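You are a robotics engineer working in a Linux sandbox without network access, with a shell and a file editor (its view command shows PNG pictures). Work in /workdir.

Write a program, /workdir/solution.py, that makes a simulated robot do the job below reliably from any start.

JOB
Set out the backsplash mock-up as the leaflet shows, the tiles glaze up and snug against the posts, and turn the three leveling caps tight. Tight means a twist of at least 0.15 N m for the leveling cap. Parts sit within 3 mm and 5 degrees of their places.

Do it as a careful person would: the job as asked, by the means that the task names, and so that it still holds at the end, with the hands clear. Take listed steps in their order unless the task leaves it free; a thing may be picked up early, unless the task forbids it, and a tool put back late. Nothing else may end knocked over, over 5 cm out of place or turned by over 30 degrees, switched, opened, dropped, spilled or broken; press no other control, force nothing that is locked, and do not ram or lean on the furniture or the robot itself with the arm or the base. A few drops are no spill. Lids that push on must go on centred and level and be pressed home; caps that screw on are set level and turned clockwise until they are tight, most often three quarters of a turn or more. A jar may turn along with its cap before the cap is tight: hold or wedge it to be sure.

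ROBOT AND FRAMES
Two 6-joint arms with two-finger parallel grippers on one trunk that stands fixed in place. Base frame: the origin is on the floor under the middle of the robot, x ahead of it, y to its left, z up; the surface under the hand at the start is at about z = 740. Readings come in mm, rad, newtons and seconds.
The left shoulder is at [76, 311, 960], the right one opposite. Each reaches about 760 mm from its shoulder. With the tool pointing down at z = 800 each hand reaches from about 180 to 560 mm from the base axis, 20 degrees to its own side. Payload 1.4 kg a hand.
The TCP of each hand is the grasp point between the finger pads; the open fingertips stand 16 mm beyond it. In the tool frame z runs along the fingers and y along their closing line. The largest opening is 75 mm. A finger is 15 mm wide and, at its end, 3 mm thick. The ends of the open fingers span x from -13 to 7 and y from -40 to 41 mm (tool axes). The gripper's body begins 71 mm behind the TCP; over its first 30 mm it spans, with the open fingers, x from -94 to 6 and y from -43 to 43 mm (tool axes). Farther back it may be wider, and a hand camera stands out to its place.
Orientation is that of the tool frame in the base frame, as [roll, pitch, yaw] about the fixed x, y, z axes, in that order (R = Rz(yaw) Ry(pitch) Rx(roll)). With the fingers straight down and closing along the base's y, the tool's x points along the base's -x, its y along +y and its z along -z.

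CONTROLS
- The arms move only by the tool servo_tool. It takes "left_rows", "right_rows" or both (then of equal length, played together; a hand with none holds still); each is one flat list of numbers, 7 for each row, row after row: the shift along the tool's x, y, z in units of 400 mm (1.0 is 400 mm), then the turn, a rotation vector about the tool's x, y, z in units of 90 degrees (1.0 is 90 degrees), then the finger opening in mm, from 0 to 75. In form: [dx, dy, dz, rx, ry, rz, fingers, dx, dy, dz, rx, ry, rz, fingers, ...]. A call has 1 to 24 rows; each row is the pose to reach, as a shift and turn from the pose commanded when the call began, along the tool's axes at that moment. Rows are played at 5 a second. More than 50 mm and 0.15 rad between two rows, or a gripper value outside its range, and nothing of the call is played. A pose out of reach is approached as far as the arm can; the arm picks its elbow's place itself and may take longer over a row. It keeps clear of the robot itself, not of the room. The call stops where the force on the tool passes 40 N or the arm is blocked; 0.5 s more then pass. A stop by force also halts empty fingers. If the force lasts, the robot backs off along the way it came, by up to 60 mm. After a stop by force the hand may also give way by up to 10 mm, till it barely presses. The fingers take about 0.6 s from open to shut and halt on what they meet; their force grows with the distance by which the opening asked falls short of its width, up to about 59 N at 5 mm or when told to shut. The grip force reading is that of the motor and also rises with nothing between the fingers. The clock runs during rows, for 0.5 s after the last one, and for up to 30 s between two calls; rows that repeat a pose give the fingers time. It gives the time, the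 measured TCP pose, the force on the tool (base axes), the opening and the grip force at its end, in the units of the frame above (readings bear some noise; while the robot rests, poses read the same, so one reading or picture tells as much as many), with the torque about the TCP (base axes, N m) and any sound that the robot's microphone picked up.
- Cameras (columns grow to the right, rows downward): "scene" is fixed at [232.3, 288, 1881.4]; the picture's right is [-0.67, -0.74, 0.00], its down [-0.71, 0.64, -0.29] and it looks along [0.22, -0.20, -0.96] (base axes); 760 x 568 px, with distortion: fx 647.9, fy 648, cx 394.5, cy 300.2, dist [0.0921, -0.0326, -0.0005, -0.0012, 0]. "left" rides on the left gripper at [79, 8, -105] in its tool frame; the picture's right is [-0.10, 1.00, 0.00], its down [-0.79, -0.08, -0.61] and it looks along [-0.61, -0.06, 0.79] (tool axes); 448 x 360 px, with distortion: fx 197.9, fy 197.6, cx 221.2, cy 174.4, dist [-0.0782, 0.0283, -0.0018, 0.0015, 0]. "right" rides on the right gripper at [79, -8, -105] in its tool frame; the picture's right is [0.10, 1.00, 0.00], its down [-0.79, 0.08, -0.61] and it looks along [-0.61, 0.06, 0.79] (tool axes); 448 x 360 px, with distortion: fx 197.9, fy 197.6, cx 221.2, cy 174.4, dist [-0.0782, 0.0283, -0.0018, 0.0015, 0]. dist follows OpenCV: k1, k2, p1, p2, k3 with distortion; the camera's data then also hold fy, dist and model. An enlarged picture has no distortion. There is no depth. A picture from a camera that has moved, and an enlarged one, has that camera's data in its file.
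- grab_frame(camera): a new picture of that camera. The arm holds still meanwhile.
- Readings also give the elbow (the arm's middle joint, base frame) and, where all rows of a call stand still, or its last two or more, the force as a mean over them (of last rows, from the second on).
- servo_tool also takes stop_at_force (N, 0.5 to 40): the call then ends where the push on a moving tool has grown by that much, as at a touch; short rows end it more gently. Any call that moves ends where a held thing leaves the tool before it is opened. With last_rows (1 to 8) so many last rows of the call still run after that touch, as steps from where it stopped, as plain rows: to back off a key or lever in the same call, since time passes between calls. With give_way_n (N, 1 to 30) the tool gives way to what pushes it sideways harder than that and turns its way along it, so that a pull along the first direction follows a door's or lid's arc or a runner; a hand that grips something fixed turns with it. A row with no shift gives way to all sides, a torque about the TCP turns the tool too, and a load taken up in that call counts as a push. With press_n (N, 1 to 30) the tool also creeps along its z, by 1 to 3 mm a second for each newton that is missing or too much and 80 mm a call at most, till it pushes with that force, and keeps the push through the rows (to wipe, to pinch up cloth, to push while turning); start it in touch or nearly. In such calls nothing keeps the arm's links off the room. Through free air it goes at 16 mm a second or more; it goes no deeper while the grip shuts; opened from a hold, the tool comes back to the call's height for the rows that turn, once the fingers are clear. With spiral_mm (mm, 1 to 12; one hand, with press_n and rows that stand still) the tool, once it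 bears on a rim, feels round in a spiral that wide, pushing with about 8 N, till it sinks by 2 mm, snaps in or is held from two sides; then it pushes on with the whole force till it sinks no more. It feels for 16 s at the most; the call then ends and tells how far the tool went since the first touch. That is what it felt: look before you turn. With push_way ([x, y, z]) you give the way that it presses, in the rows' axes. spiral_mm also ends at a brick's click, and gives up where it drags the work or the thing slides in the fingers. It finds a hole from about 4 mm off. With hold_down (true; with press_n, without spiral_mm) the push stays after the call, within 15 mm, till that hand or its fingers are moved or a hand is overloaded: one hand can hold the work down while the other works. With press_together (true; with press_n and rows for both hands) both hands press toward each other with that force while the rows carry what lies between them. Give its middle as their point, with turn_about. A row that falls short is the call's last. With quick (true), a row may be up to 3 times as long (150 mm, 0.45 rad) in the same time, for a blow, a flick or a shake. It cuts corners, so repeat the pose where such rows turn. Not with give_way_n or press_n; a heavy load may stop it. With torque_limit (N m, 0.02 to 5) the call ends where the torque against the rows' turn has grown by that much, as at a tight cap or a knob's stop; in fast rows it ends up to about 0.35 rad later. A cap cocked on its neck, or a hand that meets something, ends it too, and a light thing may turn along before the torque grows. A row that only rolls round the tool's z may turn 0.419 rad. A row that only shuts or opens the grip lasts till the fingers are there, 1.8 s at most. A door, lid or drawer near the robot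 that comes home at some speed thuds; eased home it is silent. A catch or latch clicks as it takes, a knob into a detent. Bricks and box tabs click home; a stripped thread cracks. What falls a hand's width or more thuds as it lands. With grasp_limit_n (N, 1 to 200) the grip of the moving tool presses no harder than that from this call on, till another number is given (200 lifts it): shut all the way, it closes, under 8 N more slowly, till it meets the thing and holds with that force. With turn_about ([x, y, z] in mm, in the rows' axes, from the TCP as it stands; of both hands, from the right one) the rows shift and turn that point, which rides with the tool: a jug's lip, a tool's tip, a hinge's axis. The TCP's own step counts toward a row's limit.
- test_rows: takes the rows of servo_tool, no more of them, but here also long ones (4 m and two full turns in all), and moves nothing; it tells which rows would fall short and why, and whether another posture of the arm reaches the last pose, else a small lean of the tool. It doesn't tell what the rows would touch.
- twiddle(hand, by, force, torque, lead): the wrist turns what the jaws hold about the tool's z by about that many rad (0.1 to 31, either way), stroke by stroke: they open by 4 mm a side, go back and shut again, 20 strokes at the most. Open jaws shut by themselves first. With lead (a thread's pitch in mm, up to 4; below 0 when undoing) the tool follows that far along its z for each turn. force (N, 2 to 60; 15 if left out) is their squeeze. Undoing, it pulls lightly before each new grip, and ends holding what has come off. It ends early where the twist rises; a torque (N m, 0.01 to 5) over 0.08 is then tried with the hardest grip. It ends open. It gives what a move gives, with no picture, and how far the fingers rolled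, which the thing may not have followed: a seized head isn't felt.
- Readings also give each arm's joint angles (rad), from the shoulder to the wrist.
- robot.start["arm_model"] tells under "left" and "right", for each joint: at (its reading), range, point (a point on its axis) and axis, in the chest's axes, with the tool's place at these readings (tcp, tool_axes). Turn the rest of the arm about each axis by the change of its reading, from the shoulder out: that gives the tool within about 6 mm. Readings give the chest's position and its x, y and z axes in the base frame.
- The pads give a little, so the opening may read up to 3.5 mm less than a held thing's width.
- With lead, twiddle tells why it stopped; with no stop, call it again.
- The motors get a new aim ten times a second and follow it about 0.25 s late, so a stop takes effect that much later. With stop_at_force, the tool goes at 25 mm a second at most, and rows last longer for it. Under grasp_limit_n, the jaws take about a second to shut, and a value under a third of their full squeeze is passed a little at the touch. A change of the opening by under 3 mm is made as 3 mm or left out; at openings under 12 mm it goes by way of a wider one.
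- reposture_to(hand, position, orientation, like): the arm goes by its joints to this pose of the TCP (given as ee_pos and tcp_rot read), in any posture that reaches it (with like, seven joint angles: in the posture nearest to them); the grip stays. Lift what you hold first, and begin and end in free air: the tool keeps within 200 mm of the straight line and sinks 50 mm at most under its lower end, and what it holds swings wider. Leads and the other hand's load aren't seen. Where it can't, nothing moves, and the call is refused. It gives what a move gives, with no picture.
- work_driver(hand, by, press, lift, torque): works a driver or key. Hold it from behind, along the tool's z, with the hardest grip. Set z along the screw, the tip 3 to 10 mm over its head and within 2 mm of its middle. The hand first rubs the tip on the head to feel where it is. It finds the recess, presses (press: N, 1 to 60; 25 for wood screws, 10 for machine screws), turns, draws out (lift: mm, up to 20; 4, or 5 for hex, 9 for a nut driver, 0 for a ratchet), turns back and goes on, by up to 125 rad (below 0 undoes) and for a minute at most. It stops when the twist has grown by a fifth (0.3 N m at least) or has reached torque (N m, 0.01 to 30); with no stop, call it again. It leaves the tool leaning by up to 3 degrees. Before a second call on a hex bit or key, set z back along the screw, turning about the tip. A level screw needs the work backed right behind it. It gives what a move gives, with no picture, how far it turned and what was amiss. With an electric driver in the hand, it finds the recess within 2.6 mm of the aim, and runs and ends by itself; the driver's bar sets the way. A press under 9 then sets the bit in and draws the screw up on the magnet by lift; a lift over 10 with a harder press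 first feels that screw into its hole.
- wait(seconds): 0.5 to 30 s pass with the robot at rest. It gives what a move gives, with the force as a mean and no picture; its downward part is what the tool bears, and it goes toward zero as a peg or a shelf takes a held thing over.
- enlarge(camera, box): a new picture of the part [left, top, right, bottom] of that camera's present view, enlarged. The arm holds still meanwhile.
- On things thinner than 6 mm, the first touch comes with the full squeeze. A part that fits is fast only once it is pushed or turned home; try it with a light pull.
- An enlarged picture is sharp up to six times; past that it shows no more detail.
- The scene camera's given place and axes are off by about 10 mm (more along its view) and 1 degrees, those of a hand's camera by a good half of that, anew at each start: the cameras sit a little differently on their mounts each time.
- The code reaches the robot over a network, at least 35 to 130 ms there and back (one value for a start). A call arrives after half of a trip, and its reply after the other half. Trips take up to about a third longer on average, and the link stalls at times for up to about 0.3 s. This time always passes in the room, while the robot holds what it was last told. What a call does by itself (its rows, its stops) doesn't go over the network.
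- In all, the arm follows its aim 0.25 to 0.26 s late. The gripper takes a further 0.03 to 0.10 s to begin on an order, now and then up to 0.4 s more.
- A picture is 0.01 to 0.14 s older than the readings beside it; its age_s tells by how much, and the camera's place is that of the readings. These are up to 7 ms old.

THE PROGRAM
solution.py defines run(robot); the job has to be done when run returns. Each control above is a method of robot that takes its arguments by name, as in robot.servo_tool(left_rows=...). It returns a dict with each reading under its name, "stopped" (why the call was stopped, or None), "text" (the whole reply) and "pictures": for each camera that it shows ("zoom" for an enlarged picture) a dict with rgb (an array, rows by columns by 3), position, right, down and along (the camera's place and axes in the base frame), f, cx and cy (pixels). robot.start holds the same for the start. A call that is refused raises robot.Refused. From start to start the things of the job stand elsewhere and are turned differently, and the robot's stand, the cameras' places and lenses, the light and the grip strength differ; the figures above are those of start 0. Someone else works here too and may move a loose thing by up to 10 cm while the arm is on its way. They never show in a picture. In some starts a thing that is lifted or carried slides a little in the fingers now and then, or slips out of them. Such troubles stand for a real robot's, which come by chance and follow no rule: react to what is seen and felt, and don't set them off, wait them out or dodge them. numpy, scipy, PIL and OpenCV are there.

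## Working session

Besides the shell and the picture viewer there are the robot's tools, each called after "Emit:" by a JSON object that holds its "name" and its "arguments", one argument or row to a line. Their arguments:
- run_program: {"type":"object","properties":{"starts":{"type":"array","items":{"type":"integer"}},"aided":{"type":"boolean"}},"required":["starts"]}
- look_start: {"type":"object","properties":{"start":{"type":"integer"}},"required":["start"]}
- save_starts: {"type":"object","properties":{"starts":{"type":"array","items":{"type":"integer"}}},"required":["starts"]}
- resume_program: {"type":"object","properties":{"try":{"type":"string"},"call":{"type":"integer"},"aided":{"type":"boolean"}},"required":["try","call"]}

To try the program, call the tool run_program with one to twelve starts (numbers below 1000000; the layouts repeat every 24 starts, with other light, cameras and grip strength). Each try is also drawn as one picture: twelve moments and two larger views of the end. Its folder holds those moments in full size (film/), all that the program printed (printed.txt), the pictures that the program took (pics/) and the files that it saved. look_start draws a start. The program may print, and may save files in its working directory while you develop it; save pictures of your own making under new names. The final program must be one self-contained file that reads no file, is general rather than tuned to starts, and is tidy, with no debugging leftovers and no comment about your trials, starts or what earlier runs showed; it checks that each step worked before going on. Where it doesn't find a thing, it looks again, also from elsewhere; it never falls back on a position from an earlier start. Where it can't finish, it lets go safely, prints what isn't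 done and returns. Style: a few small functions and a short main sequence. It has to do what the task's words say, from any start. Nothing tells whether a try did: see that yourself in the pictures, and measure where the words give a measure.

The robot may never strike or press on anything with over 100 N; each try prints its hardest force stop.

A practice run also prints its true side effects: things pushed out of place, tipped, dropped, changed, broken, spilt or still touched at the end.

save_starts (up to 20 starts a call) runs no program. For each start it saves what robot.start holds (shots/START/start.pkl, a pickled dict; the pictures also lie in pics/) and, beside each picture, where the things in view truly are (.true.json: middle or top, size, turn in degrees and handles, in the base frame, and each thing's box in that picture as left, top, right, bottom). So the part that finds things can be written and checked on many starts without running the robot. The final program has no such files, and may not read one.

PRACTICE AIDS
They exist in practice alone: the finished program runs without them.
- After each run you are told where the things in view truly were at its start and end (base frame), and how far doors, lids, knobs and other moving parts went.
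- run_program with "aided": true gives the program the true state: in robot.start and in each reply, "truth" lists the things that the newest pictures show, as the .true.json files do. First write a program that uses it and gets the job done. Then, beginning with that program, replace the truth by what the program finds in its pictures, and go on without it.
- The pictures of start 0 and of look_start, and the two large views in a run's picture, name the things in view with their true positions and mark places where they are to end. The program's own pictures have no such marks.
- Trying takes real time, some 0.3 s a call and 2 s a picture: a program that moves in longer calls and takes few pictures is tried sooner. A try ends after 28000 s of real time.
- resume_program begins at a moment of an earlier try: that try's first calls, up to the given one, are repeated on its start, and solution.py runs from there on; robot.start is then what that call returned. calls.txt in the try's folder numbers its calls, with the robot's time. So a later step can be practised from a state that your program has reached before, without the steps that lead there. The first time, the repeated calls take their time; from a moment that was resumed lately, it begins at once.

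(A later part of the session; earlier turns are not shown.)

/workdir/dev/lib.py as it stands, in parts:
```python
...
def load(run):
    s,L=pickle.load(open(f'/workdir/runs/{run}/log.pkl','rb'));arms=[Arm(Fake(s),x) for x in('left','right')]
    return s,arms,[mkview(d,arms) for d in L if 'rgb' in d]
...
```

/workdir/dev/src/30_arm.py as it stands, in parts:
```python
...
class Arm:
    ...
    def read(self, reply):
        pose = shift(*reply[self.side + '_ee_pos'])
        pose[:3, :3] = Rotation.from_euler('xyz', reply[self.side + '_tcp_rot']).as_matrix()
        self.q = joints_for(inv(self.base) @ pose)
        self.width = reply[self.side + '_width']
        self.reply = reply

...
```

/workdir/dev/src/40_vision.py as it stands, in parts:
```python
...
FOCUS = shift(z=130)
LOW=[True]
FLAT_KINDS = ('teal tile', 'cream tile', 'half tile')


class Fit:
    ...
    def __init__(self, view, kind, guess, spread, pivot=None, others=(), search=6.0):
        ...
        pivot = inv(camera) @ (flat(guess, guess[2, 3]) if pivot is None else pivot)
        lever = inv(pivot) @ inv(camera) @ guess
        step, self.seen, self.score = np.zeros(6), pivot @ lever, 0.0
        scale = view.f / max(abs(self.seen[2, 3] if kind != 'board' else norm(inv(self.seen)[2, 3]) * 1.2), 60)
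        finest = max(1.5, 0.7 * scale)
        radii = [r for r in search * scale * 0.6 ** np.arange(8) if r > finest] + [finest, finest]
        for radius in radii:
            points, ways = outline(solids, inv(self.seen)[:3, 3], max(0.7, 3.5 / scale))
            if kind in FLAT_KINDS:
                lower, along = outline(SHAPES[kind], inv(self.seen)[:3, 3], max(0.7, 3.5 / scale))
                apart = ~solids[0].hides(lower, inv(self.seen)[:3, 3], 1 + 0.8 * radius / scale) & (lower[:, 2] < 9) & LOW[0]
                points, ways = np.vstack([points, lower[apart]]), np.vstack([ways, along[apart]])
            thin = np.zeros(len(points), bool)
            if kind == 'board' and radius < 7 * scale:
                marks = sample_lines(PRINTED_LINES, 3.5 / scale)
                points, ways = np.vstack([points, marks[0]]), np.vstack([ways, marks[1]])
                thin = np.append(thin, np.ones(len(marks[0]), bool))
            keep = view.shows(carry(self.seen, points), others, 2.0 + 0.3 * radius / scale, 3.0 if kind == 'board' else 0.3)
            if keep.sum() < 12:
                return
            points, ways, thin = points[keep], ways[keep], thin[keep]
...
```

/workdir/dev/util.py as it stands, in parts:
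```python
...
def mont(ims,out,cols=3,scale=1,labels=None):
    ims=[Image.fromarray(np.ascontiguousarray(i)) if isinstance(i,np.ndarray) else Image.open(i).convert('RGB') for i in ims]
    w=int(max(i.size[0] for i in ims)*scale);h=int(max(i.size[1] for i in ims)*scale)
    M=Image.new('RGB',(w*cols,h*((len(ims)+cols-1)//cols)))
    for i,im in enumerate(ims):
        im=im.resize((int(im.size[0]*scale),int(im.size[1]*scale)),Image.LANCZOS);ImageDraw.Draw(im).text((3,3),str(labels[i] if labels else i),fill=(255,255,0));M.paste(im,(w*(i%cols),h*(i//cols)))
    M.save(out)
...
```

```bash
cd /workdir/dev; cat src/60_plan.py src/70_skills.py; echo ------; cat dbg.py p4.py notes.py traj.py ov.py lib.py build.py
```

```text
# ---------------------------------------------------------------- planning

class Slot:
    """Where a part belongs on the board, and the offset from which it slides in."""

    def __init__(self, kind, x, y, z=0.0, yaw=0, entry=(0, 0)):
        self.kind, self.seat, self.entry = kind, shift(x, y, z) @ turn(Z, yaw * DEG), shift(*entry)

    def __str__(self):
        return 'the %s at (%.0f, %.0f) on the board' % (self.kind, *self.seat[:2, 3])


FAR_ROW = ([Slot('half tile', 129.8 * side, 26.8, entry=(5 * side, 5)) for side in (-1, 1)]
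           + [Slot('teal tile', 52 * side, 26.8, entry=(0, 14)) for side in (-1, 1)])
NEAR_ROW = [Slot('cream tile', 0, -26.8, entry=(0, -20))] + [Slot('teal tile', 104.7 * side, -26.8, entry=(0, -20)) for side in (-1, 1)]
SPACERS = [Slot('spacer', 52.3 * side, -30, 1.7, yaw=90) for side in (-1, 1)]
TRIM = Slot('trim', 0, PIN_Y)
CAPS = [Slot('cap', x, 0, TILE_THICK) for x in POSTS]

# How each part is taken: the hand's turns and shifts, the height of the fingertips over the part's
# underside, and the openings for taking it and for letting it go.
Grip = namedtuple('Grip', 'spins shifts height wide narrow')
FULL_TILE = Grip((0, 180), (-30, -15, 0, 15, 30), 2.5, 69, 61)
GRIPS = {
    'teal tile': FULL_TILE,
    'cream tile': FULL_TILE,
    'half tile': Grip((0, 90, 180, 270), (-12, -6, 0, 6, 12), 2.5, 69, 60),
    'trim': Grip((0, 180), range(-120, 121, 20), 5.0, 34, 24),
    'spacer': Grip((0, 90, 180, 270), (0,), 13.0, 30, 27),
    'cap': Grip(range(0, 360, 15), (0,), 15.0, 46, 38),
}
LEANS = np.arange(-30, 51, 5)


def hand_poses(spin, along, lean, roll, height, opening):
    """Tool poses with the fingertips at the origin, the lowest of them at the given height."""
    tools = turn(Z, spin * DEG) @ shift(along) @ turn(Y, -lean * DEG) @ turn(X, roll * DEG) @ DOWN @ shift(z=-11)
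    tips = np.transpose(grid(FINGER[:1, 1].tolist() + [FRONT], (-opening / 2, opening / 2), [TIP]))
    return shift(z=height - carry(tools, tips)[..., 2].min(-1)) @ tools


def grasps(kind):
    """Tool poses in the part's frame, and what each of them costs."""
    grip = GRIPS[kind]
    spin, along, lean = grid(grip.spins, grip.shifts, LEANS)
    cost = np.abs(lean - 5) / 60 + np.abs(along) / (60 if kind == 'trim' else 45) + (kind == 'spacer') * (spin % 180) / 90
    return hand_poses(spin, along, lean, 0, grip.height, 0), cost


def strain(arm, tools):
    """What it costs the arm to take up the poses: more near the limits of its joints, endless beyond."""
    q = arm.joints(tools)
    room = slack(q)
    return np.where(room > 0.05, 3 * np.maximum(0.3 - room, 0) + 3 * np.maximum(STIFF_ELBOW + 0.2 - q[..., 2], 0), np.inf)


def effort(relief, arm, tools, opening):
    """The strain of the poses, and more where the hand comes near something."""
    cost = strain(arm, tools)
    fine = np.isfinite(cost)
    points = carry(tools[fine], hand_points(opening))
    cost[fine] += np.where(relief.clearance(points, 2) > -0.5, 0.6 * (relief.clearance(points, 7) < -0.5), np.inf)
    return cost


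def seatings(slot):
    """The poses, in the board's frame, in which a part can be brought to its slot, and their costs."""
    tilts = (0, 5, 10, 15) if slot in FAR_ROW else (0,)
    tilt, spin = grid(tilts, np.arange(0, 360, 15 if slot.kind == 'cap' else 180))
    return slot.seat @ shift(y=-25) @ turn(X, tilt * DEG) @ shift(y=25) @ turn(Z, spin * DEG), tilt / 6


def placing_costs(relief, arm, board, slot, tools):
    """The cost of each seating with each of the grasps."""
    seats, cost = seatings(slot)
    seats = shift(z=6 * (slot is TRIM)) @ seats
    offsets = [slot.entry] if slot in NEAR_ROW else [slot.entry, np.eye(4)] if slot in FAR_ROW else [np.eye(4)]
    return cost[:, None] + np.max([effort(relief, arm, (board.pose @ offset @ seats)[:, None] @ tools, GRIPS[slot.kind].narrow)
                                   for offset in offsets], 0)


def free_spots(relief, top, thing):
    """Poses on the table at which the thing can be put down for a new grasp."""
    x, y, yaw = grid(np.arange(290, 600, 40), np.arange(-480, 481, 40), np.arange(0, 180, 180 if thing.kind == 'cap' else 20))
    spots = shift(x, y, TABLE) @ turn(Z, yaw * DEG)
    points = carry(spots, np.unique((thing.points * (1, 1, 0)).round(-1), axis=0) + (0, 0, 4))
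    return spots[(relief.clearance(points, 28) > 0) & (top.depth(points).min(1) > 20) & (points[..., 0].min(1) > 235)]


Plan = namedtuple('Plan', 'cost thing arm grasp spot')


def plan_move(bench, thing, slot):
    """The best way to take the thing: to its slot, or to a spot from which it can go there."""
    tools, cost = grasps(thing.kind)
    wide, relief = GRIPS[thing.kind].wide, Relief(bench.all_but(thing))
    taking = [cost + effort(relief, arm, thing.pose @ tools, wide) for arm in bench.arms]
    placing = [placing_costs(relief, arm, bench.board, slot, tools).min(0) for arm in bench.arms]
    plans = [Plan((take + place).min(), thing, arm, tools[(take + place).argmin()], None)
             for arm, take, place in zip(bench.arms, taking, placing)]
    if min(plan.cost for plan in plans) > 2.5 + np.min(taking) + np.min(cost + placing):
        spots = free_spots(relief, bench.top, thing)
        costs = [[via(arm, spots, tools, ends) for arm, ends in zip(bench.arms, both)] for both in (taking, cost + placing)]
        totals = np.min(costs, 1).sum(0)
        for i in np.argsort(totals)[:min(12, np.isfinite(totals).sum())]:
            there = np.array([effort(relief, arm, spots[i] @ tools, wide) for arm in bench.arms])
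            number, best = np.unravel_index((taking + there).argmin(), there.shape)
            total = 2 + (taking + there).min() + (there + cost + placing).min()
            plans.append(Plan(total, thing, bench.arms[number], tools[best], spots[i]))
    return min(plans, key=lambda plan: plan.cost)


def via(arm, spots, tools, costs):
    """For each spot, the least cost of a grasp that also works there."""
    best = np.argsort(costs)[:min(24, np.isfinite(costs).sum())]
    if len(best) == 0 or len(spots) == 0:
        return np.full(len(spots), np.inf)
    return (strain(arm, spots[:, None] @ tools[best]) + costs[best]).min(1)


# ---------------------------------------------------------------- taking and putting down

def pick(bench, plan):
    arm, thing, expected = plan.arm, plan.thing, plan.thing.place
    bench.travel(arm, arm.joints(shift(z=45) @ thing.pose @ plan.grasp), GRIPS[thing.kind].wide)
    if not bench.measure(arm, thing) or norm(thing.place - expected) > 12:
        thing.measured = False
        raise Trouble('the %s is not where it was' % thing.kind)
    tool = thing.pose @ plan.grasp
    arm.glide(shift(z=16) @ tool)
    arm.settle_at(tool, within=1.3, tries=2)
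    arm.grip(0)
    arm.held, arm.grasp = thing, inv(arm.pose) @ thing.pose
    arm.grasp[1, 3] = inv(plan.grasp)[1, 3]
    arm.glide(shift(z=25) @ arm.pose)
    if not bench.measure_held(arm):
        raise Trouble('the %s is not in the fingers' % thing.kind)


def let_go(arm, rise=30):
    thing = arm.held
    thing.pose, arm.held = arm.pose @ arm.grasp, None
    arm.glide(arm.pose)
    arm.grip(arm.width + 11)
    arm.glide(shift(z=14) @ arm.pose, shift(z=rise) @ arm.pose)


def put_down(bench, arm, spot):
    thing = arm.held
    bench.travel(arm, arm.joints(shift(z=25) @ spot @ inv(arm.grasp)))
    arm.glide(shift(z=-3) @ spot @ inv(arm.grasp), pace=0.15)
    let_go(arm)
    thing.pose = flat(thing.pose, TABLE)


def hover_over(bench, arm, slot, height):
    """Brings the held part over its slot and measures both; gives the tool pose for an offset from the seat."""
    relief = Relief(bench.all_but(arm.held))
    costs = placing_costs(relief, arm, bench.board, slot, inv(arm.grasp)[None])[:, 0]
    seat = seatings(slot)[0][costs.argmin()]

    def tool(x=0.0, y=0.0, z=0.0):
        return bench.board.pose @ shift(x, y, z) @ seat @ inv(arm.grasp)

    bench.travel(arm, arm.joints(tool(*slot.entry[:2, 3], height)))
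    view = View(arm)
    bench.measure_held(arm, view)
    bench.measure_board(view)
    return tool


def lay_tile(bench, arm, slot):
    thing, (x, y) = arm.held, slot.entry[:2, 3]
    tool = hover_over(bench, arm, slot, 24)
    arm.settle_at(tool(x, y, 5))
    arm.glide(tool(x, y, 0), pace=0.1)
    if slot in FAR_ROW:
        if x == 0:
            arm.glide(tool(0, 9), tool(2.5, 8), tool(-2.5, 6), tool(0, 5), pace=0.035, relax=False)
        arm.glide(tool(-x / 2, -2.5, -1), pace=0.1)
    else:
        arm.glide(tool(x, y, -1.5), pace=0.1)
    let_go(arm)
    thing.slot = slot

------
import pickle,copy,traceback,base64,zlib
np.set_printoptions(precision=1,suppress=True,linewidth=190)
LOG=[];CK={}
class Proxy:
    def __init__(s,r,n=0): s.r=r;s.start=r.start;s.Refused=r.Refused;s.n=n;s.t=0;s.truth=r.start.get('truth')
    def __getattr__(s,k):
        def f(**a):
            rep=getattr(s.r,k)(**a);s.n+=1;s.t=rep.get('time',s.t);s.truth=rep.get('truth',s.truth)
            if k!='enlarge':LOG.append(('call',s.n,k,{x:y for x,y in a.items() if 'rows' not in x},{x:y for x,y in rep.items() if x not in('pictures','truth')}))
            elif 'truth' in rep:LOG.append(('truth',s.n,rep['truth']))
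            return rep
        return f
P=[None]
_vi=View.__init__
def _view(s,arm,*a,**k):
    _vi(s,arm,*a,**k);s.n=P[0].n;LOG.append(('view',s.n,dict(side=arm.side,q=s.q,sense=s.sense,width=s.width,f=s.f,centre=s.centre,errors=arm.errors)))
View.__init__=_view
_fi=Fit.__init__
def _fit(s,view,kind,guess,*a,**k):
    _fi(s,view,kind,guess,*a,**k)
    if kind!='board' or s.score>.5:LOG.append(('fit',view.n,kind,s.score,s.seen,guess,s.pose,np.float32(view.pixels(carry(s.seen,s.points))) if s.score else None,getattr(s,'hits',None)))
Fit.__init__=_fit
def note(*a):
    t=' '.join(f'{x:.2f}' if isinstance(x,float) else str(x) for x in a);LOG.append(('note',P[0].n,f'[{P[0].n} t{P[0].t:.0f}] {t}'))
def st(p): return to_step(p)*[1,1,1,1/DEG,1/DEG,1/DEG]
def checkpoint(b,name):
    CK[name]=(P[0].n,dict(arms=[{k:(b.things.index(v) if k=='held' and v else v) for k,v in vars(a).items() if k not in('robot','reply')} for a in b.arms],top=b.top.corners,
      things=[(t.kind,t.pose,t.solids[0].corners if t.kind=='leaflet' else None,ALL.index(t.slot) if t.slot else None,t.measured) for t in b.things]));CK[name]=pickle.loads(pickle.dumps(CK[name]));note('checkpoint',name)
ALL=FAR_ROW+NEAR_ROW+SPACERS+[TRIM]+CAPS
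def restore(robot,ck):
    n,d=ck;P[0].n=n;b=Bench(robot);b.top=Solid(d['top'])
    for k,p,c,s,m in d['things']:
        t=Thing(k,p,None if c is None else [Solid(c)]);t.slot=None if s is None else ALL[s];t.measured=m;b.things.append(t)
    b.board=b.things[0]
    for a,x in zip(b.arms,d['arms']):
        vars(a).update(x)
        if a.held is not None:a.held=b.things[a.held]
    return b
def harness(robot,f):
    P[0]=Proxy(robot)
    try: f(P[0])
    except Exception: note(traceback.format_exc());print(traceback.format_exc()[-600:])
    pickle.dump((LOG,CK),open('log.pkl','wb'));print('calls',P[0].n,'t',P[0].t)
def inspect(b,t,slot):
    p=(b.board.pose@slot.seat)[:3,3];arm=b.nearest_arm(p);b.face(arm,p);ok=b.measure_board(View(arm));m=b.measure(arm,t)
    note('inspect',slot,ok,m,st(inv(b.board.pose@slot.seat)@t.pose),'board',st(b.board.pose))
def job(robot):
    b=Bench(robot);b.take_stock();note([t.kind for t in b.things]);checkpoint(b,'stock')
    for slot in FAR_ROW+NEAR_ROW:
        for t in b.things:
            if t.kind==slot.kind and not t.measured:
                arm=b.nearest_arm(t.place);b.face(arm,t.place);note('close',t.kind,b.measure(arm,t,True),st(t.pose))
        for _ in range(2):
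            p=min((plan_move(b,t,slot) for t in b.things if t.kind==slot.kind and not t.slot),key=lambda p:p.cost)
            note('plan',slot,p.cost,p.arm.side,p.spot is not None)
            if not np.isfinite(p.cost):break
            pick(b,p);note('held w',p.arm.width,st(p.arm.grasp@p.grasp))
            if p.spot is not None: put_down(b,p.arm,p.spot);continue
            lay_tile(b,p.arm,slot);note('left at',st(inv(b.board.pose@slot.seat)@p.thing.pose));inspect(b,p.thing,slot);checkpoint(b,str(ALL.index(slot)));break
def run(robot): harness(robot,job)
import pickle,sys,glob
for r in sys.argv[1:]:
  for d in sorted(glob.glob(f'/workdir/runs/{r}*')):
    print('==',d)
    for l in pickle.load(open(d+'/log.pkl','rb'))[0]:
        if l[0]=='note' and 'checkpoint' not in l[2]:print(' '.join(l[2].split()))
        elif l[0]=='call' and (l[4]['stopped'] or 'out of reach' in l[4]['text']):print('  STOP',l[1],l[4]['stopped'],'' if l[4]['stopped'] else l[4]['text'][:200])
from lib import *
d=glob.glob(f'/workdir/runs/{sys.argv[1]}')[0];L,CK=pickle.load(open(d+'/log.pkl','rb'));a0,a1=map(int,sys.argv[2:4])
s=pickle.load(open('/workdir/shots/0/start.pkl','rb'));arms=[Arm(Fake(s),x) for x in('left','right')];B=None;side=0
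for l in L:
    if l[0]=='view':side=int(l[2]['side']=='right');arms[side].errors=l[2]['errors']
    if l[0]=='fit' and l[2]=='board' and l[3]>.78:B=l[6]
    if a0<=l[1]<=a1:
        if l[0]=='call':
            a=arms[side];a.read(l[4]);T=inv(B)@a.true_pose(a.q);r=l[4]
            print(l[1],l[2][:5],l[3] or '',r['time'],a.side[0],'tcp',T[:3,3].round(1),'z',T[:3,2],'F',(B[:3,:3].T@r[a.side+'_contact_force']).round(1),'w',a.width,r[a.side+'_grip_force'],'q3 %.2f'%a.q[2],r['stopped'] or '')
        if l[0]=='fit':print('   fit',l[2],round(l[3],2),(to_step(inv(l[5])@l[6])*[1,1,1,57,57,57]).round(1),(inv(B)@l[6])[:3,3].round(1))
        if l[0]=='note':print('  ',l[2])
import pickle,sys,glob,cv2,numpy as np
from util import mont
d=glob.glob(f'/workdir/runs/{sys.argv[1]}')[0];L=pickle.load(open(d+'/log.pkl','rb'))[0]
views=[l[1] for l in L if l[0]=='view'];first=views[0];files=sorted(glob.glob(d+'/pics/*_zoom.png'),key=lambda f:int(f.split('/')[-1].split('_')[0]))[-len(views):]
ims=[];lab=[];k=2;sc=.7
for a in sys.argv[2:]:
    if '.' in a: sc=float(a);continue
    n=min(views,key=lambda v:abs(v-int(a)));im=cv2.cvtColor(cv2.imread(files[views.index(n)]),cv2.COLOR_BGR2RGB);im=cv2.resize(im,None,fx=k,fy=k,interpolation=cv2.INTER_CUBIC);t=str(n)
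    F=[l for l in L if l[0]=='fit' and l[1]==n and l[7] is not None]
    for kind in {l[2] for l in F}:
        G=[l for l in F if l[2]==kind]
        for l in (G if len(G)<4 else [max(G,key=lambda l:l[3])]):
            t+=f' {kind} {l[3]:.2f}'
            for p,h in zip(l[7],l[8]):cv2.circle(im,tuple(np.int32((p+.5)*k)),1,(0,255,0) if h else (255,0,255),-1)
    ims.append(im);lab.append(t);print(t)
mont(ims,'/tmp/m.png',3 if len(ims)!=4 and sc<.75 else 2 if sc>.55 else 4,sc,lab)
import glob,pickle,json,sys
from util import mont
for _f in sorted(glob.glob('/workdir/dev/src/*.py')): exec(compile(open(_f).read(),_f,'exec'))
np.set_printoptions(precision=2,suppress=True,linewidth=190)
class Fake:
    def __init__(s,start): s.start=start
def mkview(d,arms):
    v=View.__new__(View);v.arm=arms[d['side']!='left'];v.q=d['q'];v.sense=d['sense'];v.width=d['width'];v.rgb=d['rgb'].astype(np.float32);v.f=d['f'];v.centre=d['centre'];v.tag=d['tag'];v.d=d;return v
def load(run):
    s,L=pickle.load(open(f'/workdir/runs/{run}/log.pkl','rb'));arms=[Arm(Fake(s),x) for x in('left','right')]
    return s,arms,[mkview(d,arms) for d in L if 'rgb' in d]
KIND={'tile mock-up board':'board','cream half tile':'half tile','teal subway tile':'teal tile','cream subway tile':'cream tile','joint spacer':'spacer','edge trim':'trim','leveling cap':'cap'}
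def tpose(t): return shift(*t['centre'][:2],764 if 'board' in t['name'] else 740)@turn(Z,t['yaw']*DEG)
def truth(s): return [Thing(KIND[t['name']],tpose(t)) for t in {(t['name'],tuple(t['centre'])):t for t in s['truth']}.values()]
def show(v,fits=(),k=2,gam=.8):
    im=cv2.resize(np.uint8(255*(v.rgb/255)**gam),None,fx=k,fy=k,interpolation=cv2.INTER_CUBIC)
    for f in fits:
        if not hasattr(f,'points'):continue
        for p,h in zip(v.pixels(carry(f.seen,f.points)),f.hits): cv2.circle(im,tuple(np.int32((p+.5)*k)),0 if k<2 else 1,(0,255,0) if h else (255,0,255),-1)
    return im
def replay(run):
    d=glob.glob(f'/workdir/runs/{run}')[0];L,CK=pickle.load(open(d+'/log.pkl','rb'));s=pickle.load(open('/workdir/shots/0/start.pkl','rb'))
    vs=[l for l in L if l[0]=='view'];files=sorted(glob.glob(d+'/pics/*_zoom.png'),key=lambda f:int(f.split('/')[-1].split('_')[0]))[-len(vs):]
    def get(n):
        i=[l[1] for l in vs].index(n);x=vs[i][2];a=Arm(Fake(s),x['side']);a.errors=x['errors'];a.q,a.sense,a.width=x['q'],x['sense'],x['width']
        v=mkview(dict(x,rgb=cv2.cvtColor(cv2.imread(files[i]),cv2.COLOR_BGR2RGB),tag=n),[a,a]);v.n=n;return v
    return L,CK,get
def st(p): return to_step(p)*[1,1,1,1/DEG,1/DEG,1/DEG]
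import sys,glob
src=''.join(open(f).read() for f in sorted(glob.glob('/workdir/dev/src/*.py')))
for f in sys.argv[1:]: src+='\n\n'+open('/workdir/dev/'+f).read()
open('/workdir/solution.py','w').write(src.rstrip()+'\n')
```

View /workdir/start0/pics/000_scene.png

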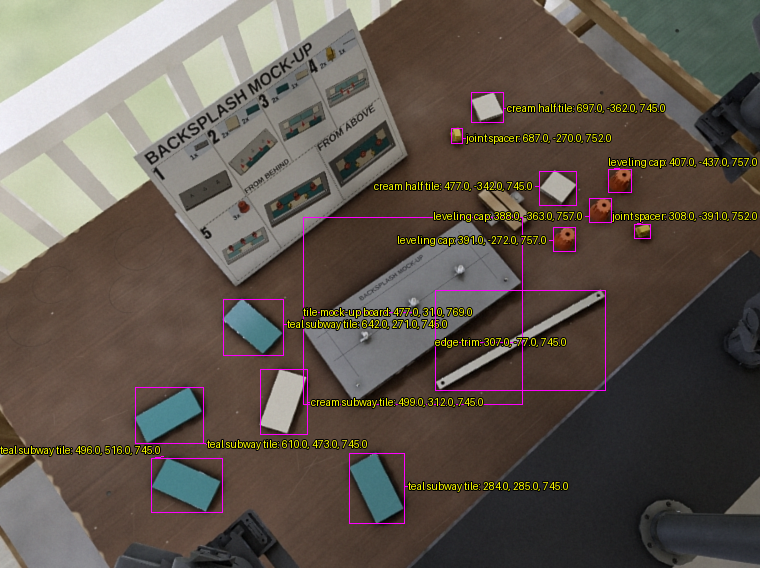

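```bash
cd /workdir; ls shots runs; cd dev; cat util.py | head -40; python3 - <<'E'
import glob,json
f=sorted(glob.glob('/workdir/shots/4/pics/*scene*true.json'))
print(f); d=json.load(open(f[0])); print(json.dumps(d)[:2500])
E
```

```text
runs:
002_start0
004_start0
005_start0
005_start10
005_start3
006_start0
006_start25
007_start0
008_start26
009_start0
009_start10
009_start3
009_start4
009_start5
009_start9
010_start9
011_start0
011_start9
012_start0
012_start4

shots:
0
1
10
11
2
24
25
26
27
28
29
3
30
31
32
33
34
35
4
5
6
7
8
9
import pickle,numpy as np,cv2,glob
from PIL import Image,ImageDraw
np.set_printoptions(precision=3,suppress=True,linewidth=170)
def mont(ims,out,cols=3,scale=1,labels=None):
    ims=[Image.fromarray(np.ascontiguousarray(i)) if isinstance(i,np.ndarray) else Image.open(i).convert('RGB') for i in ims]
    w=int(max(i.size[0] for i in ims)*scale);h=int(max(i.size[1] for i in ims)*scale)
    M=Image.new('RGB',(w*cols,h*((len(ims)+cols-1)//cols)))
    for i,im in enumerate(ims):
        im=im.resize((int(im.size[0]*scale),int(im.size[1]*scale)),Image.LANCZOS);ImageDraw.Draw(im).text((3,3),str(labels[i] if labels else i),fill=(255,255,0));M.paste(im,(w*(i%cols),h*(i//cols)))
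    M.save(out)
def pics(run):
    s,log=pickle.load(open(run+'/log.pkl','rb'))
    return [list(l[3]['pictures'].values())[0] for l in log if l[0]=='pic']
['/workdir/shots/4/pics/000_scene.true.json']
{"time_s": 0.0, "things": [{"name": "tile mock-up board", "centre": [489.0, -131.0, 769.0], "size": [370.0, 160.0, 58.0], "yaw": -94.0, "tilt": 0, "foot_top_z": [740.0, 798.0], "box": [349, 240, 451, 383]}, {"name": "cream half tile", "centre": [625.0, -418.0, 745.0], "size": [48.0, 50.0, 10.0], "yaw": 7.0, "tilt": 0, "foot_top_z": [740.0, 750.0], "box": [482, 382, 515, 413]}, {"name": "teal subway tile", "centre": [318.0, 44.0, 745.0], "size": [100.0, 50.0, 10.0], "yaw": -92.0, "tilt": 0, "foot_top_z": [740.0, 750.0], "box": [298, 252, 324, 287]}, {"name": "teal subway tile", "centre": [532.0, 404.0, 745.0], "size": [100.0, 50.0, 10.0], "yaw": -107.0, "tilt": 0, "foot_top_z": [740.0, 750.0], "box": [347, 152, 364, 176]}, {"name": "cream half tile", "centre": [513.0, -560.0, 745.0], "size": [48.0, 50.0, 10.0], "yaw": -31.0, "tilt": 0, "foot_top_z": [740.0, 750.0], "box": [461, 465, 491, 499]}, {"name": "teal subway tile", "centre": [647.0, 248.0, 745.0], "size": [100.0, 50.0, 10.0], "yaw": 6.0, "tilt": 0, "foot_top_z": [740.0, 750.0], "box": [389, 179, 427, 201]}, {"name": "cream subway tile", "centre": [440.0, 139.0, 745.0], "size": [100.0, 50.0, 10.0], "yaw": 83.0, "tilt": 0, "foot_top_z": [740.0, 750.0], "box": [336, 217, 359, 249]}, {"name": "teal subway tile", "centre": [308.0, 255.0, 745.0], "size": [100.0, 50.0, 10.0], "yaw": -90.0, "tilt": 0, "foot_top_z": [740.0, 750.0], "box": [285, 210, 304, 230]}, {"name": "joint spacer", "centre": [665.0, -502.0, 752.0], "size": [20.0, 20.0, 25.0], "yaw": -22.0, "tilt": 0, "foot_top_z": [740.0, 765.0], "box": [529, 422, 541, 434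]}, {"name": "joint spacer", "centre": [439.0, -376.0, 749.0], "size": [20.0, 20.0, 25.0], "yaw": -169.0, "tilt": 106, "foot_top_z": [736.0, 762.0], "box": [401, 397, 415, 411]}, {"name": "edge trim", "centre": [688.0, -291.0, 745.0], "size": [348.0, 14.0, 11.0], "yaw": -86.0, "tilt": 0, "foot_top_z": [740.0, 751.0], "box": [463, 280, 545, 409]}, {"name": "leveling cap", "centre": [263.0, -218.0, 757.0], "size": [36.0, 36.0, 35.0], "yaw": 99.0, "tilt": 0, "foot_top_z": [740.0, 775.0]}, {"name": "leveling cap", "centre": [440.0, -468.0, 757.0], "size": [36.0, 36.0, 35.0], "yaw": 47.0, "tilt": 0, "foot_top_z": [740.0, 775.0], "box": [414, 434, 432, 457]}, {"name": "leveling cap", "centre": [388.0, -564.0, 757.0], "size": [36.0, 36.0, 35.0], "yaw": -13.0, "tilt": 0, "foot_top_z": [740.0, 775.0], "box": [404, 494, 424, 518]}]}
```

```bash
cd /workdir/dev; python3 - <<'E'
import cv2,glob
from util import mont
ims=[];lab=[]
for k in range(12):
    f=glob.glob(f'/workdir/shots/{k}/pics/*scene.png')
    if not f: print('no',k);continue
    ims.append(cv2.cvtColor(cv2.imread(f[0]),cv2.COLOR_BGR2RGB));lab.append(str(k))
mont(ims[:6],'/tmp/a.png',3,.85,lab[:6]);mont(ims[6:],'/tmp/b.png',3,.85,lab[6:])
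E
```

```text
(no output)
```

View /tmp/a.png

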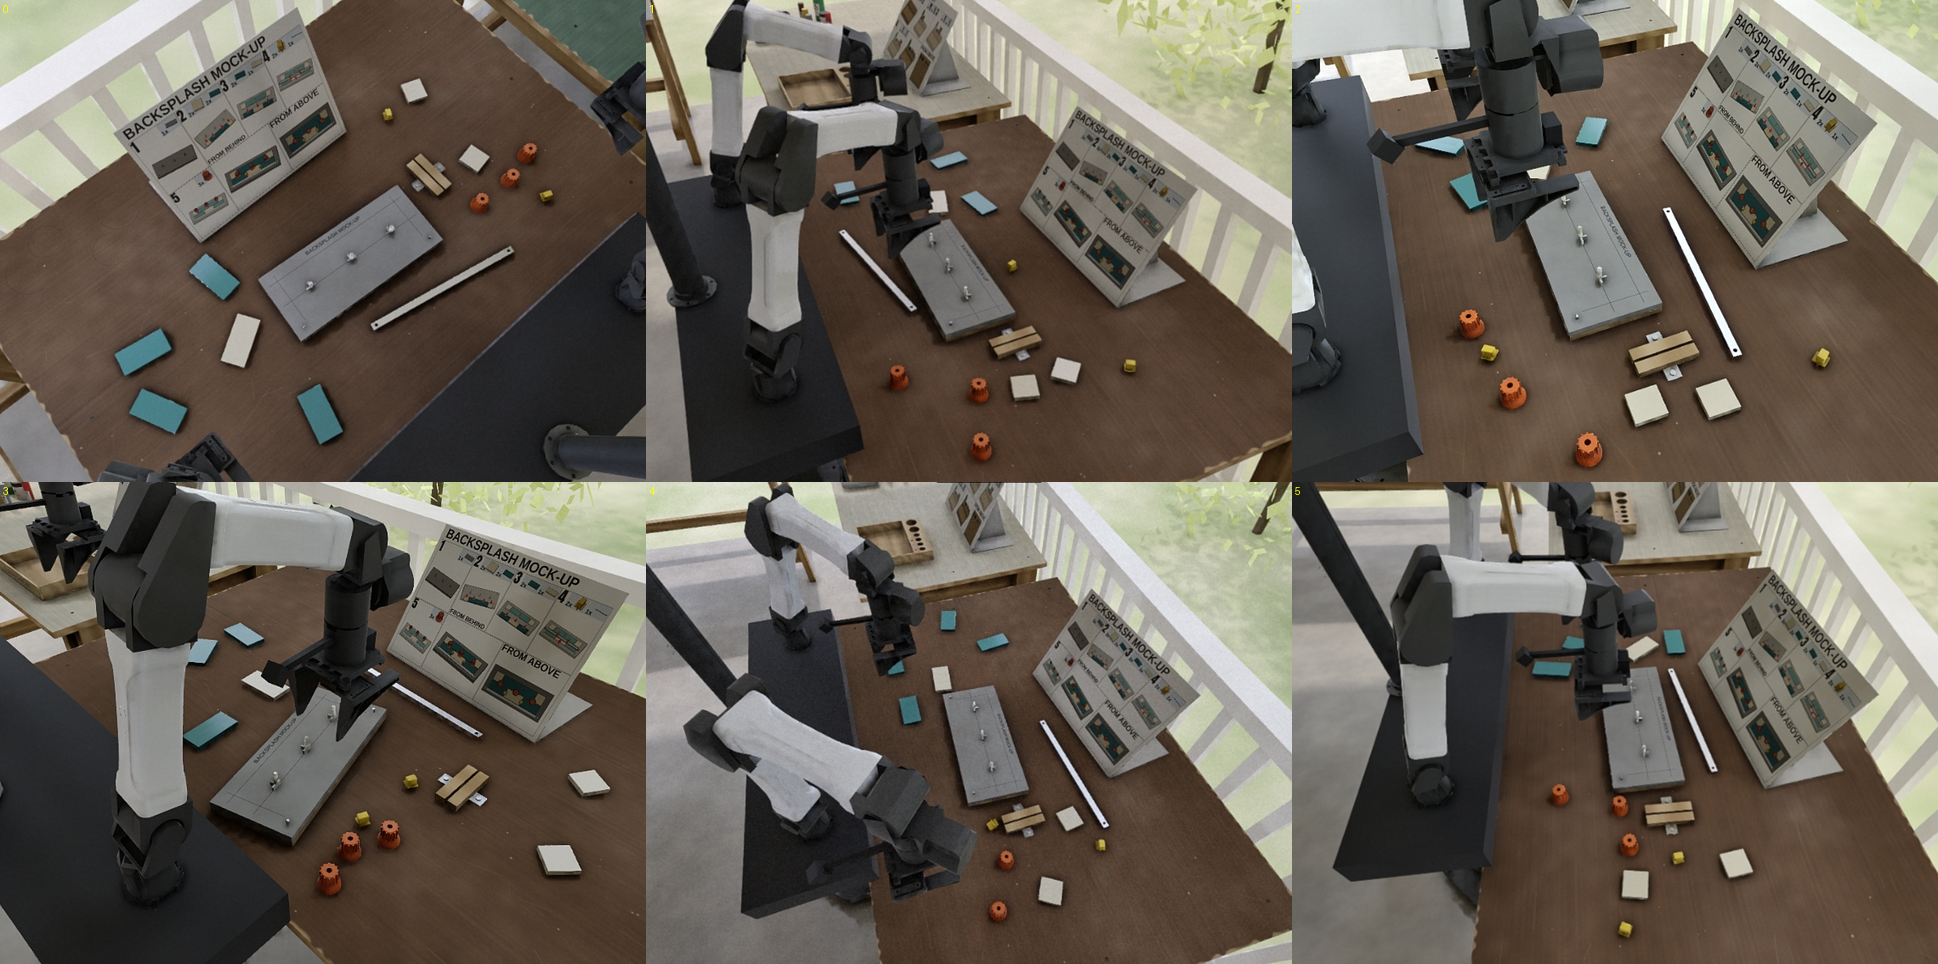

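View /tmp/b.png

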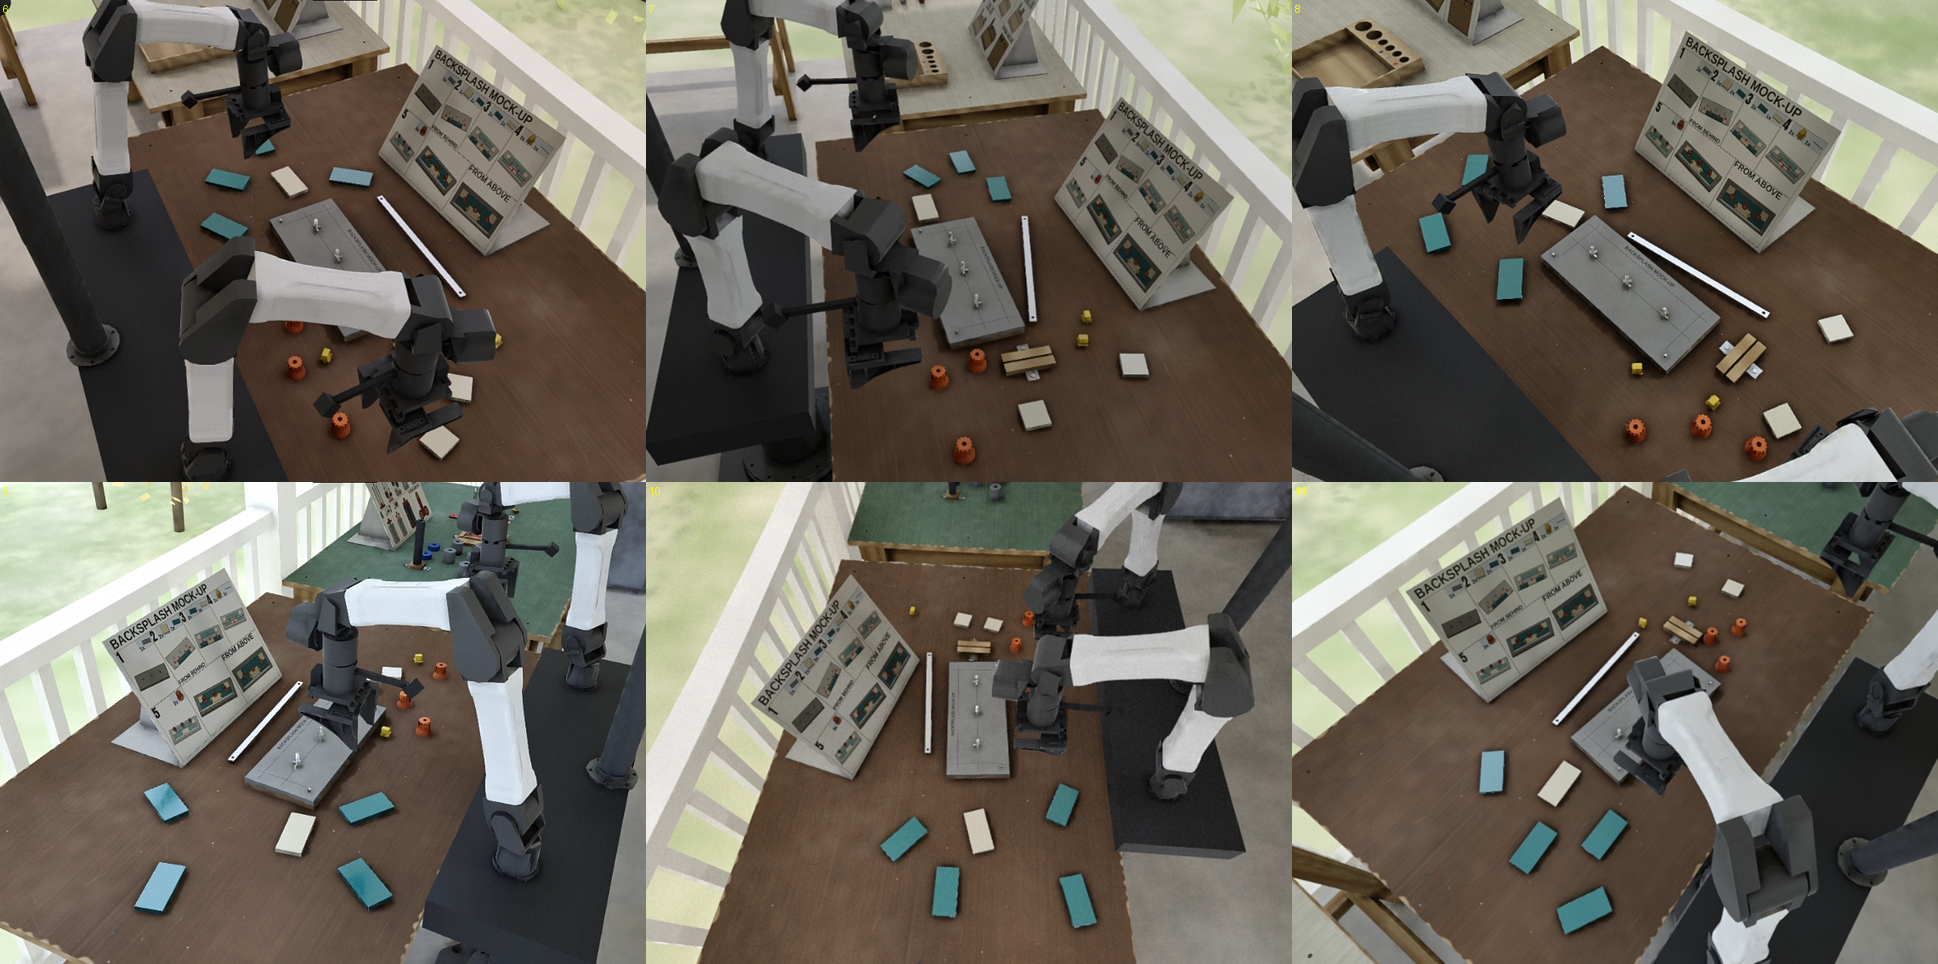

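```bash
cd /workdir/dev; cat t16.py; python3 - <<'E'
import re
p='src/40_vision.py';s=open(p).read()
s=s.replace("""LOW=[True]
FLAT_KINDS = ('teal tile', 'cream tile', 'half tile')
""","")
a=s.index("            if kind in FLAT_KINDS:");b=s.index("            thin = np.zeros(len(points), bool)")
s=s[:a]+s[b:]
open(p,'w').write(s)
E
python3 notes.py 012_start0 | head -30
```

```text
from lib import *
import time
def offline(k):
    s=pickle.load(open(f'/workdir/shots/{k}/start.pkl','rb'));b=Bench(Fake(s));T={}
    for c in('scene','left','right'):
        d=json.load(open(f'/workdir/shots/{k}/pics/000_{c}.true.json'));d=d if isinstance(d,list) else d.get('things',d)
        for t in d:T[(t['name'],tuple(t['centre']))]=t
    b.things=truth({'truth':list(T.values())});b.board=[t for t in b.things if t.kind=='board'][0]
    for t in b.things:
        if t.kind=='spacer':t.pose=t.pose@turn(Z,90*DEG)
    b.things.append(Thing('block',shift(*(b.board.place[:2]+(40,-255)),740)))
    y=b.board.place[1];b.top=box((200,900),(y-620,y+620),(0,2000));return b
def desc(g):
    z=g[:3,2];return f'{np.degrees(np.arctan2(-g[2,0],-z[2])):.0f}/{norm(g[:2,3]+11*z[:2]):.0f}'
if __name__=='__main__':
  for k in map(int,sys.argv[1:]):
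    b=offline(k);t0=time.time();out=[]
    for slot in FAR_ROW+NEAR_ROW+SPACERS+[TRIM]+CAPS:
        p=min((plan_move(b,t,slot) for t in b.things if t.kind==slot.kind and not t.slot),key=lambda p:p.cost);t=p.thing
        o=f'{slot.kind[:4]}:'
        if not np.isfinite(p.cost):
            o+=f'FAR{min(norm(t.place[:2]-a.base[:2,3]) for a in b.arms):.0f}'
            tools,c=grasps(t.kind);o+=f'[{min((c+placing_costs(Relief(b.all_but(t)),a,b.board,slot,tools).min(0)).min() for a in b.arms):.1f}]'
        else:
            o+=f'{p.arm.side[0]}{p.cost:.1f}({desc(p.grasp)})'
            if p.spot is not None:
                t.pose=p.spot;p=plan_move(b,t,slot);o+=f'>{t.place[0]:.0f},{t.place[1]:.0f}>{p.arm.side[0]}{p.cost:.1f}({desc(p.grasp)})'+('' if p.spot is None else '!!')
            c=placing_costs(Relief(b.all_but(t)),p.arm,b.board,slot,p.grasp[None])[:,0];tl=seatings(slot)[1][c.argmin()]*6
            if tl:o+=f'T{tl:.0f}'
        t.pose=b.board.pose@slot.seat;t.slot=slot;out.append(o)
    print(k,round(time.time()-t0),' '.join(out),flush=True)
== /workdir/runs/012_start0
[64 t122] ['board', 'leaflet', 'teal tile', 'teal tile', 'teal tile', 'teal tile', 'cream tile', 'half tile', 'half tile', 'trim', 'spacer', 'spacer', 'cap', 'cap', 'cap', 'block']
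[68 t138] close half tile True [ 710.2 -360.5 739.4 -0.5 0.2 -109.9]
[70 t141] close half tile True [ 490.4 -341.4 740.6 0.1 0.5 101. ]
[70 t141] plan the half tile at (-130, 27) on the board 2.00 right True
[78 t153] held w 46.80 [ 1.8 0.1 1. 0.1 -0.1 -0.1]
[83 t166] plan the half tile at (-130, 27) on the board 0.00 left False
[93 t187] held w 48.90 [ 1. 0.8 0.9 -0.3 -0. -0. ]
[104 t206] left at [ 0.7 -0.2 -0.4 -0.2 0.3 -179.7]
[107 t211] inspect the half tile at (-130, 27) on the board True True [ -0.7 -0.4 0.7 0.3 -0.2 -179.9] board [486.7 33.1 763.5 0.1 -0.1 -94.5]
[107 t211] plan the half tile at (130, 27) on the board 2.10 right False
[116 t231] held w 47.10 [-0.5 0.5 0.6 0.2 -0.5 0.1]
[127 t249] left at [ 0.4 0.9 0.9 0.5 0.2 -0.6]
[130 t252] inspect the half tile at (130, 27) on the board True True [ 1. -0.3 -0.2 -0.4 0.4 -0.5] board [486.4 32.6 764. -0.1 0. -94.4]
[133 t263] close teal tile True [648.9 277. 740.6 -0.2 0.4 9.5]
[135 t267] close teal tile True [614.2 477.2 740.7 0.2 -0.3 80.7]
[137 t269] close teal tile True [498.7 520.8 741.7 0.1 0.4 26.7]
[139 t273] close teal tile True [291.4 286.7 741.2 0.8 -0.5 167.3]
[139 t273] plan the teal tile at (-52, 27) on the board 0.50 left False
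[147 t286] held w 48.90 [ 0.1 0.9 1.5 0. -0.2 -0.3]
[160 t312] left at [ 0.2 8.9 1.5 2.1 -0.4 0.3]
[163 t316] inspect the teal tile at (-52, 27) on the board True True [ 1.4 10.3 0.5 0.3 -0.2 0.3] board [486.6 34.2 763.6 -0.2 0.1 -94.4]
[163 t316] plan the teal tile at (52, 27) on the board 1.34 left False
[171 t330] held w 48.90 [ 0.8 0.7 -1.6 -0.1 -0.1 0.4]
[186 t362] left at [-1.4 8.8 2. 2.4 -0.7 0.5]
[192 t376] inspect the teal tile at (52, 27) on the board True True [-0.3 10.3 -0.5 0. 0. 0.9] board [487.9 31. 763.7 0. -0.1 -94.6]
[196 t387] close cream tile True [506. 316.7 740.5 -0.2 -0.1 123.3]
[196 t387] plan the cream tile at (0, -27) on the board 0.60 left False
[204 t400] held w 49.20 [ 0.6 0.8 -0.6 -0.2 -0.3 0.1]
[215 t418] left at [ 0. -19.7 -0.2 -0.1 -0.3 180. ]
```

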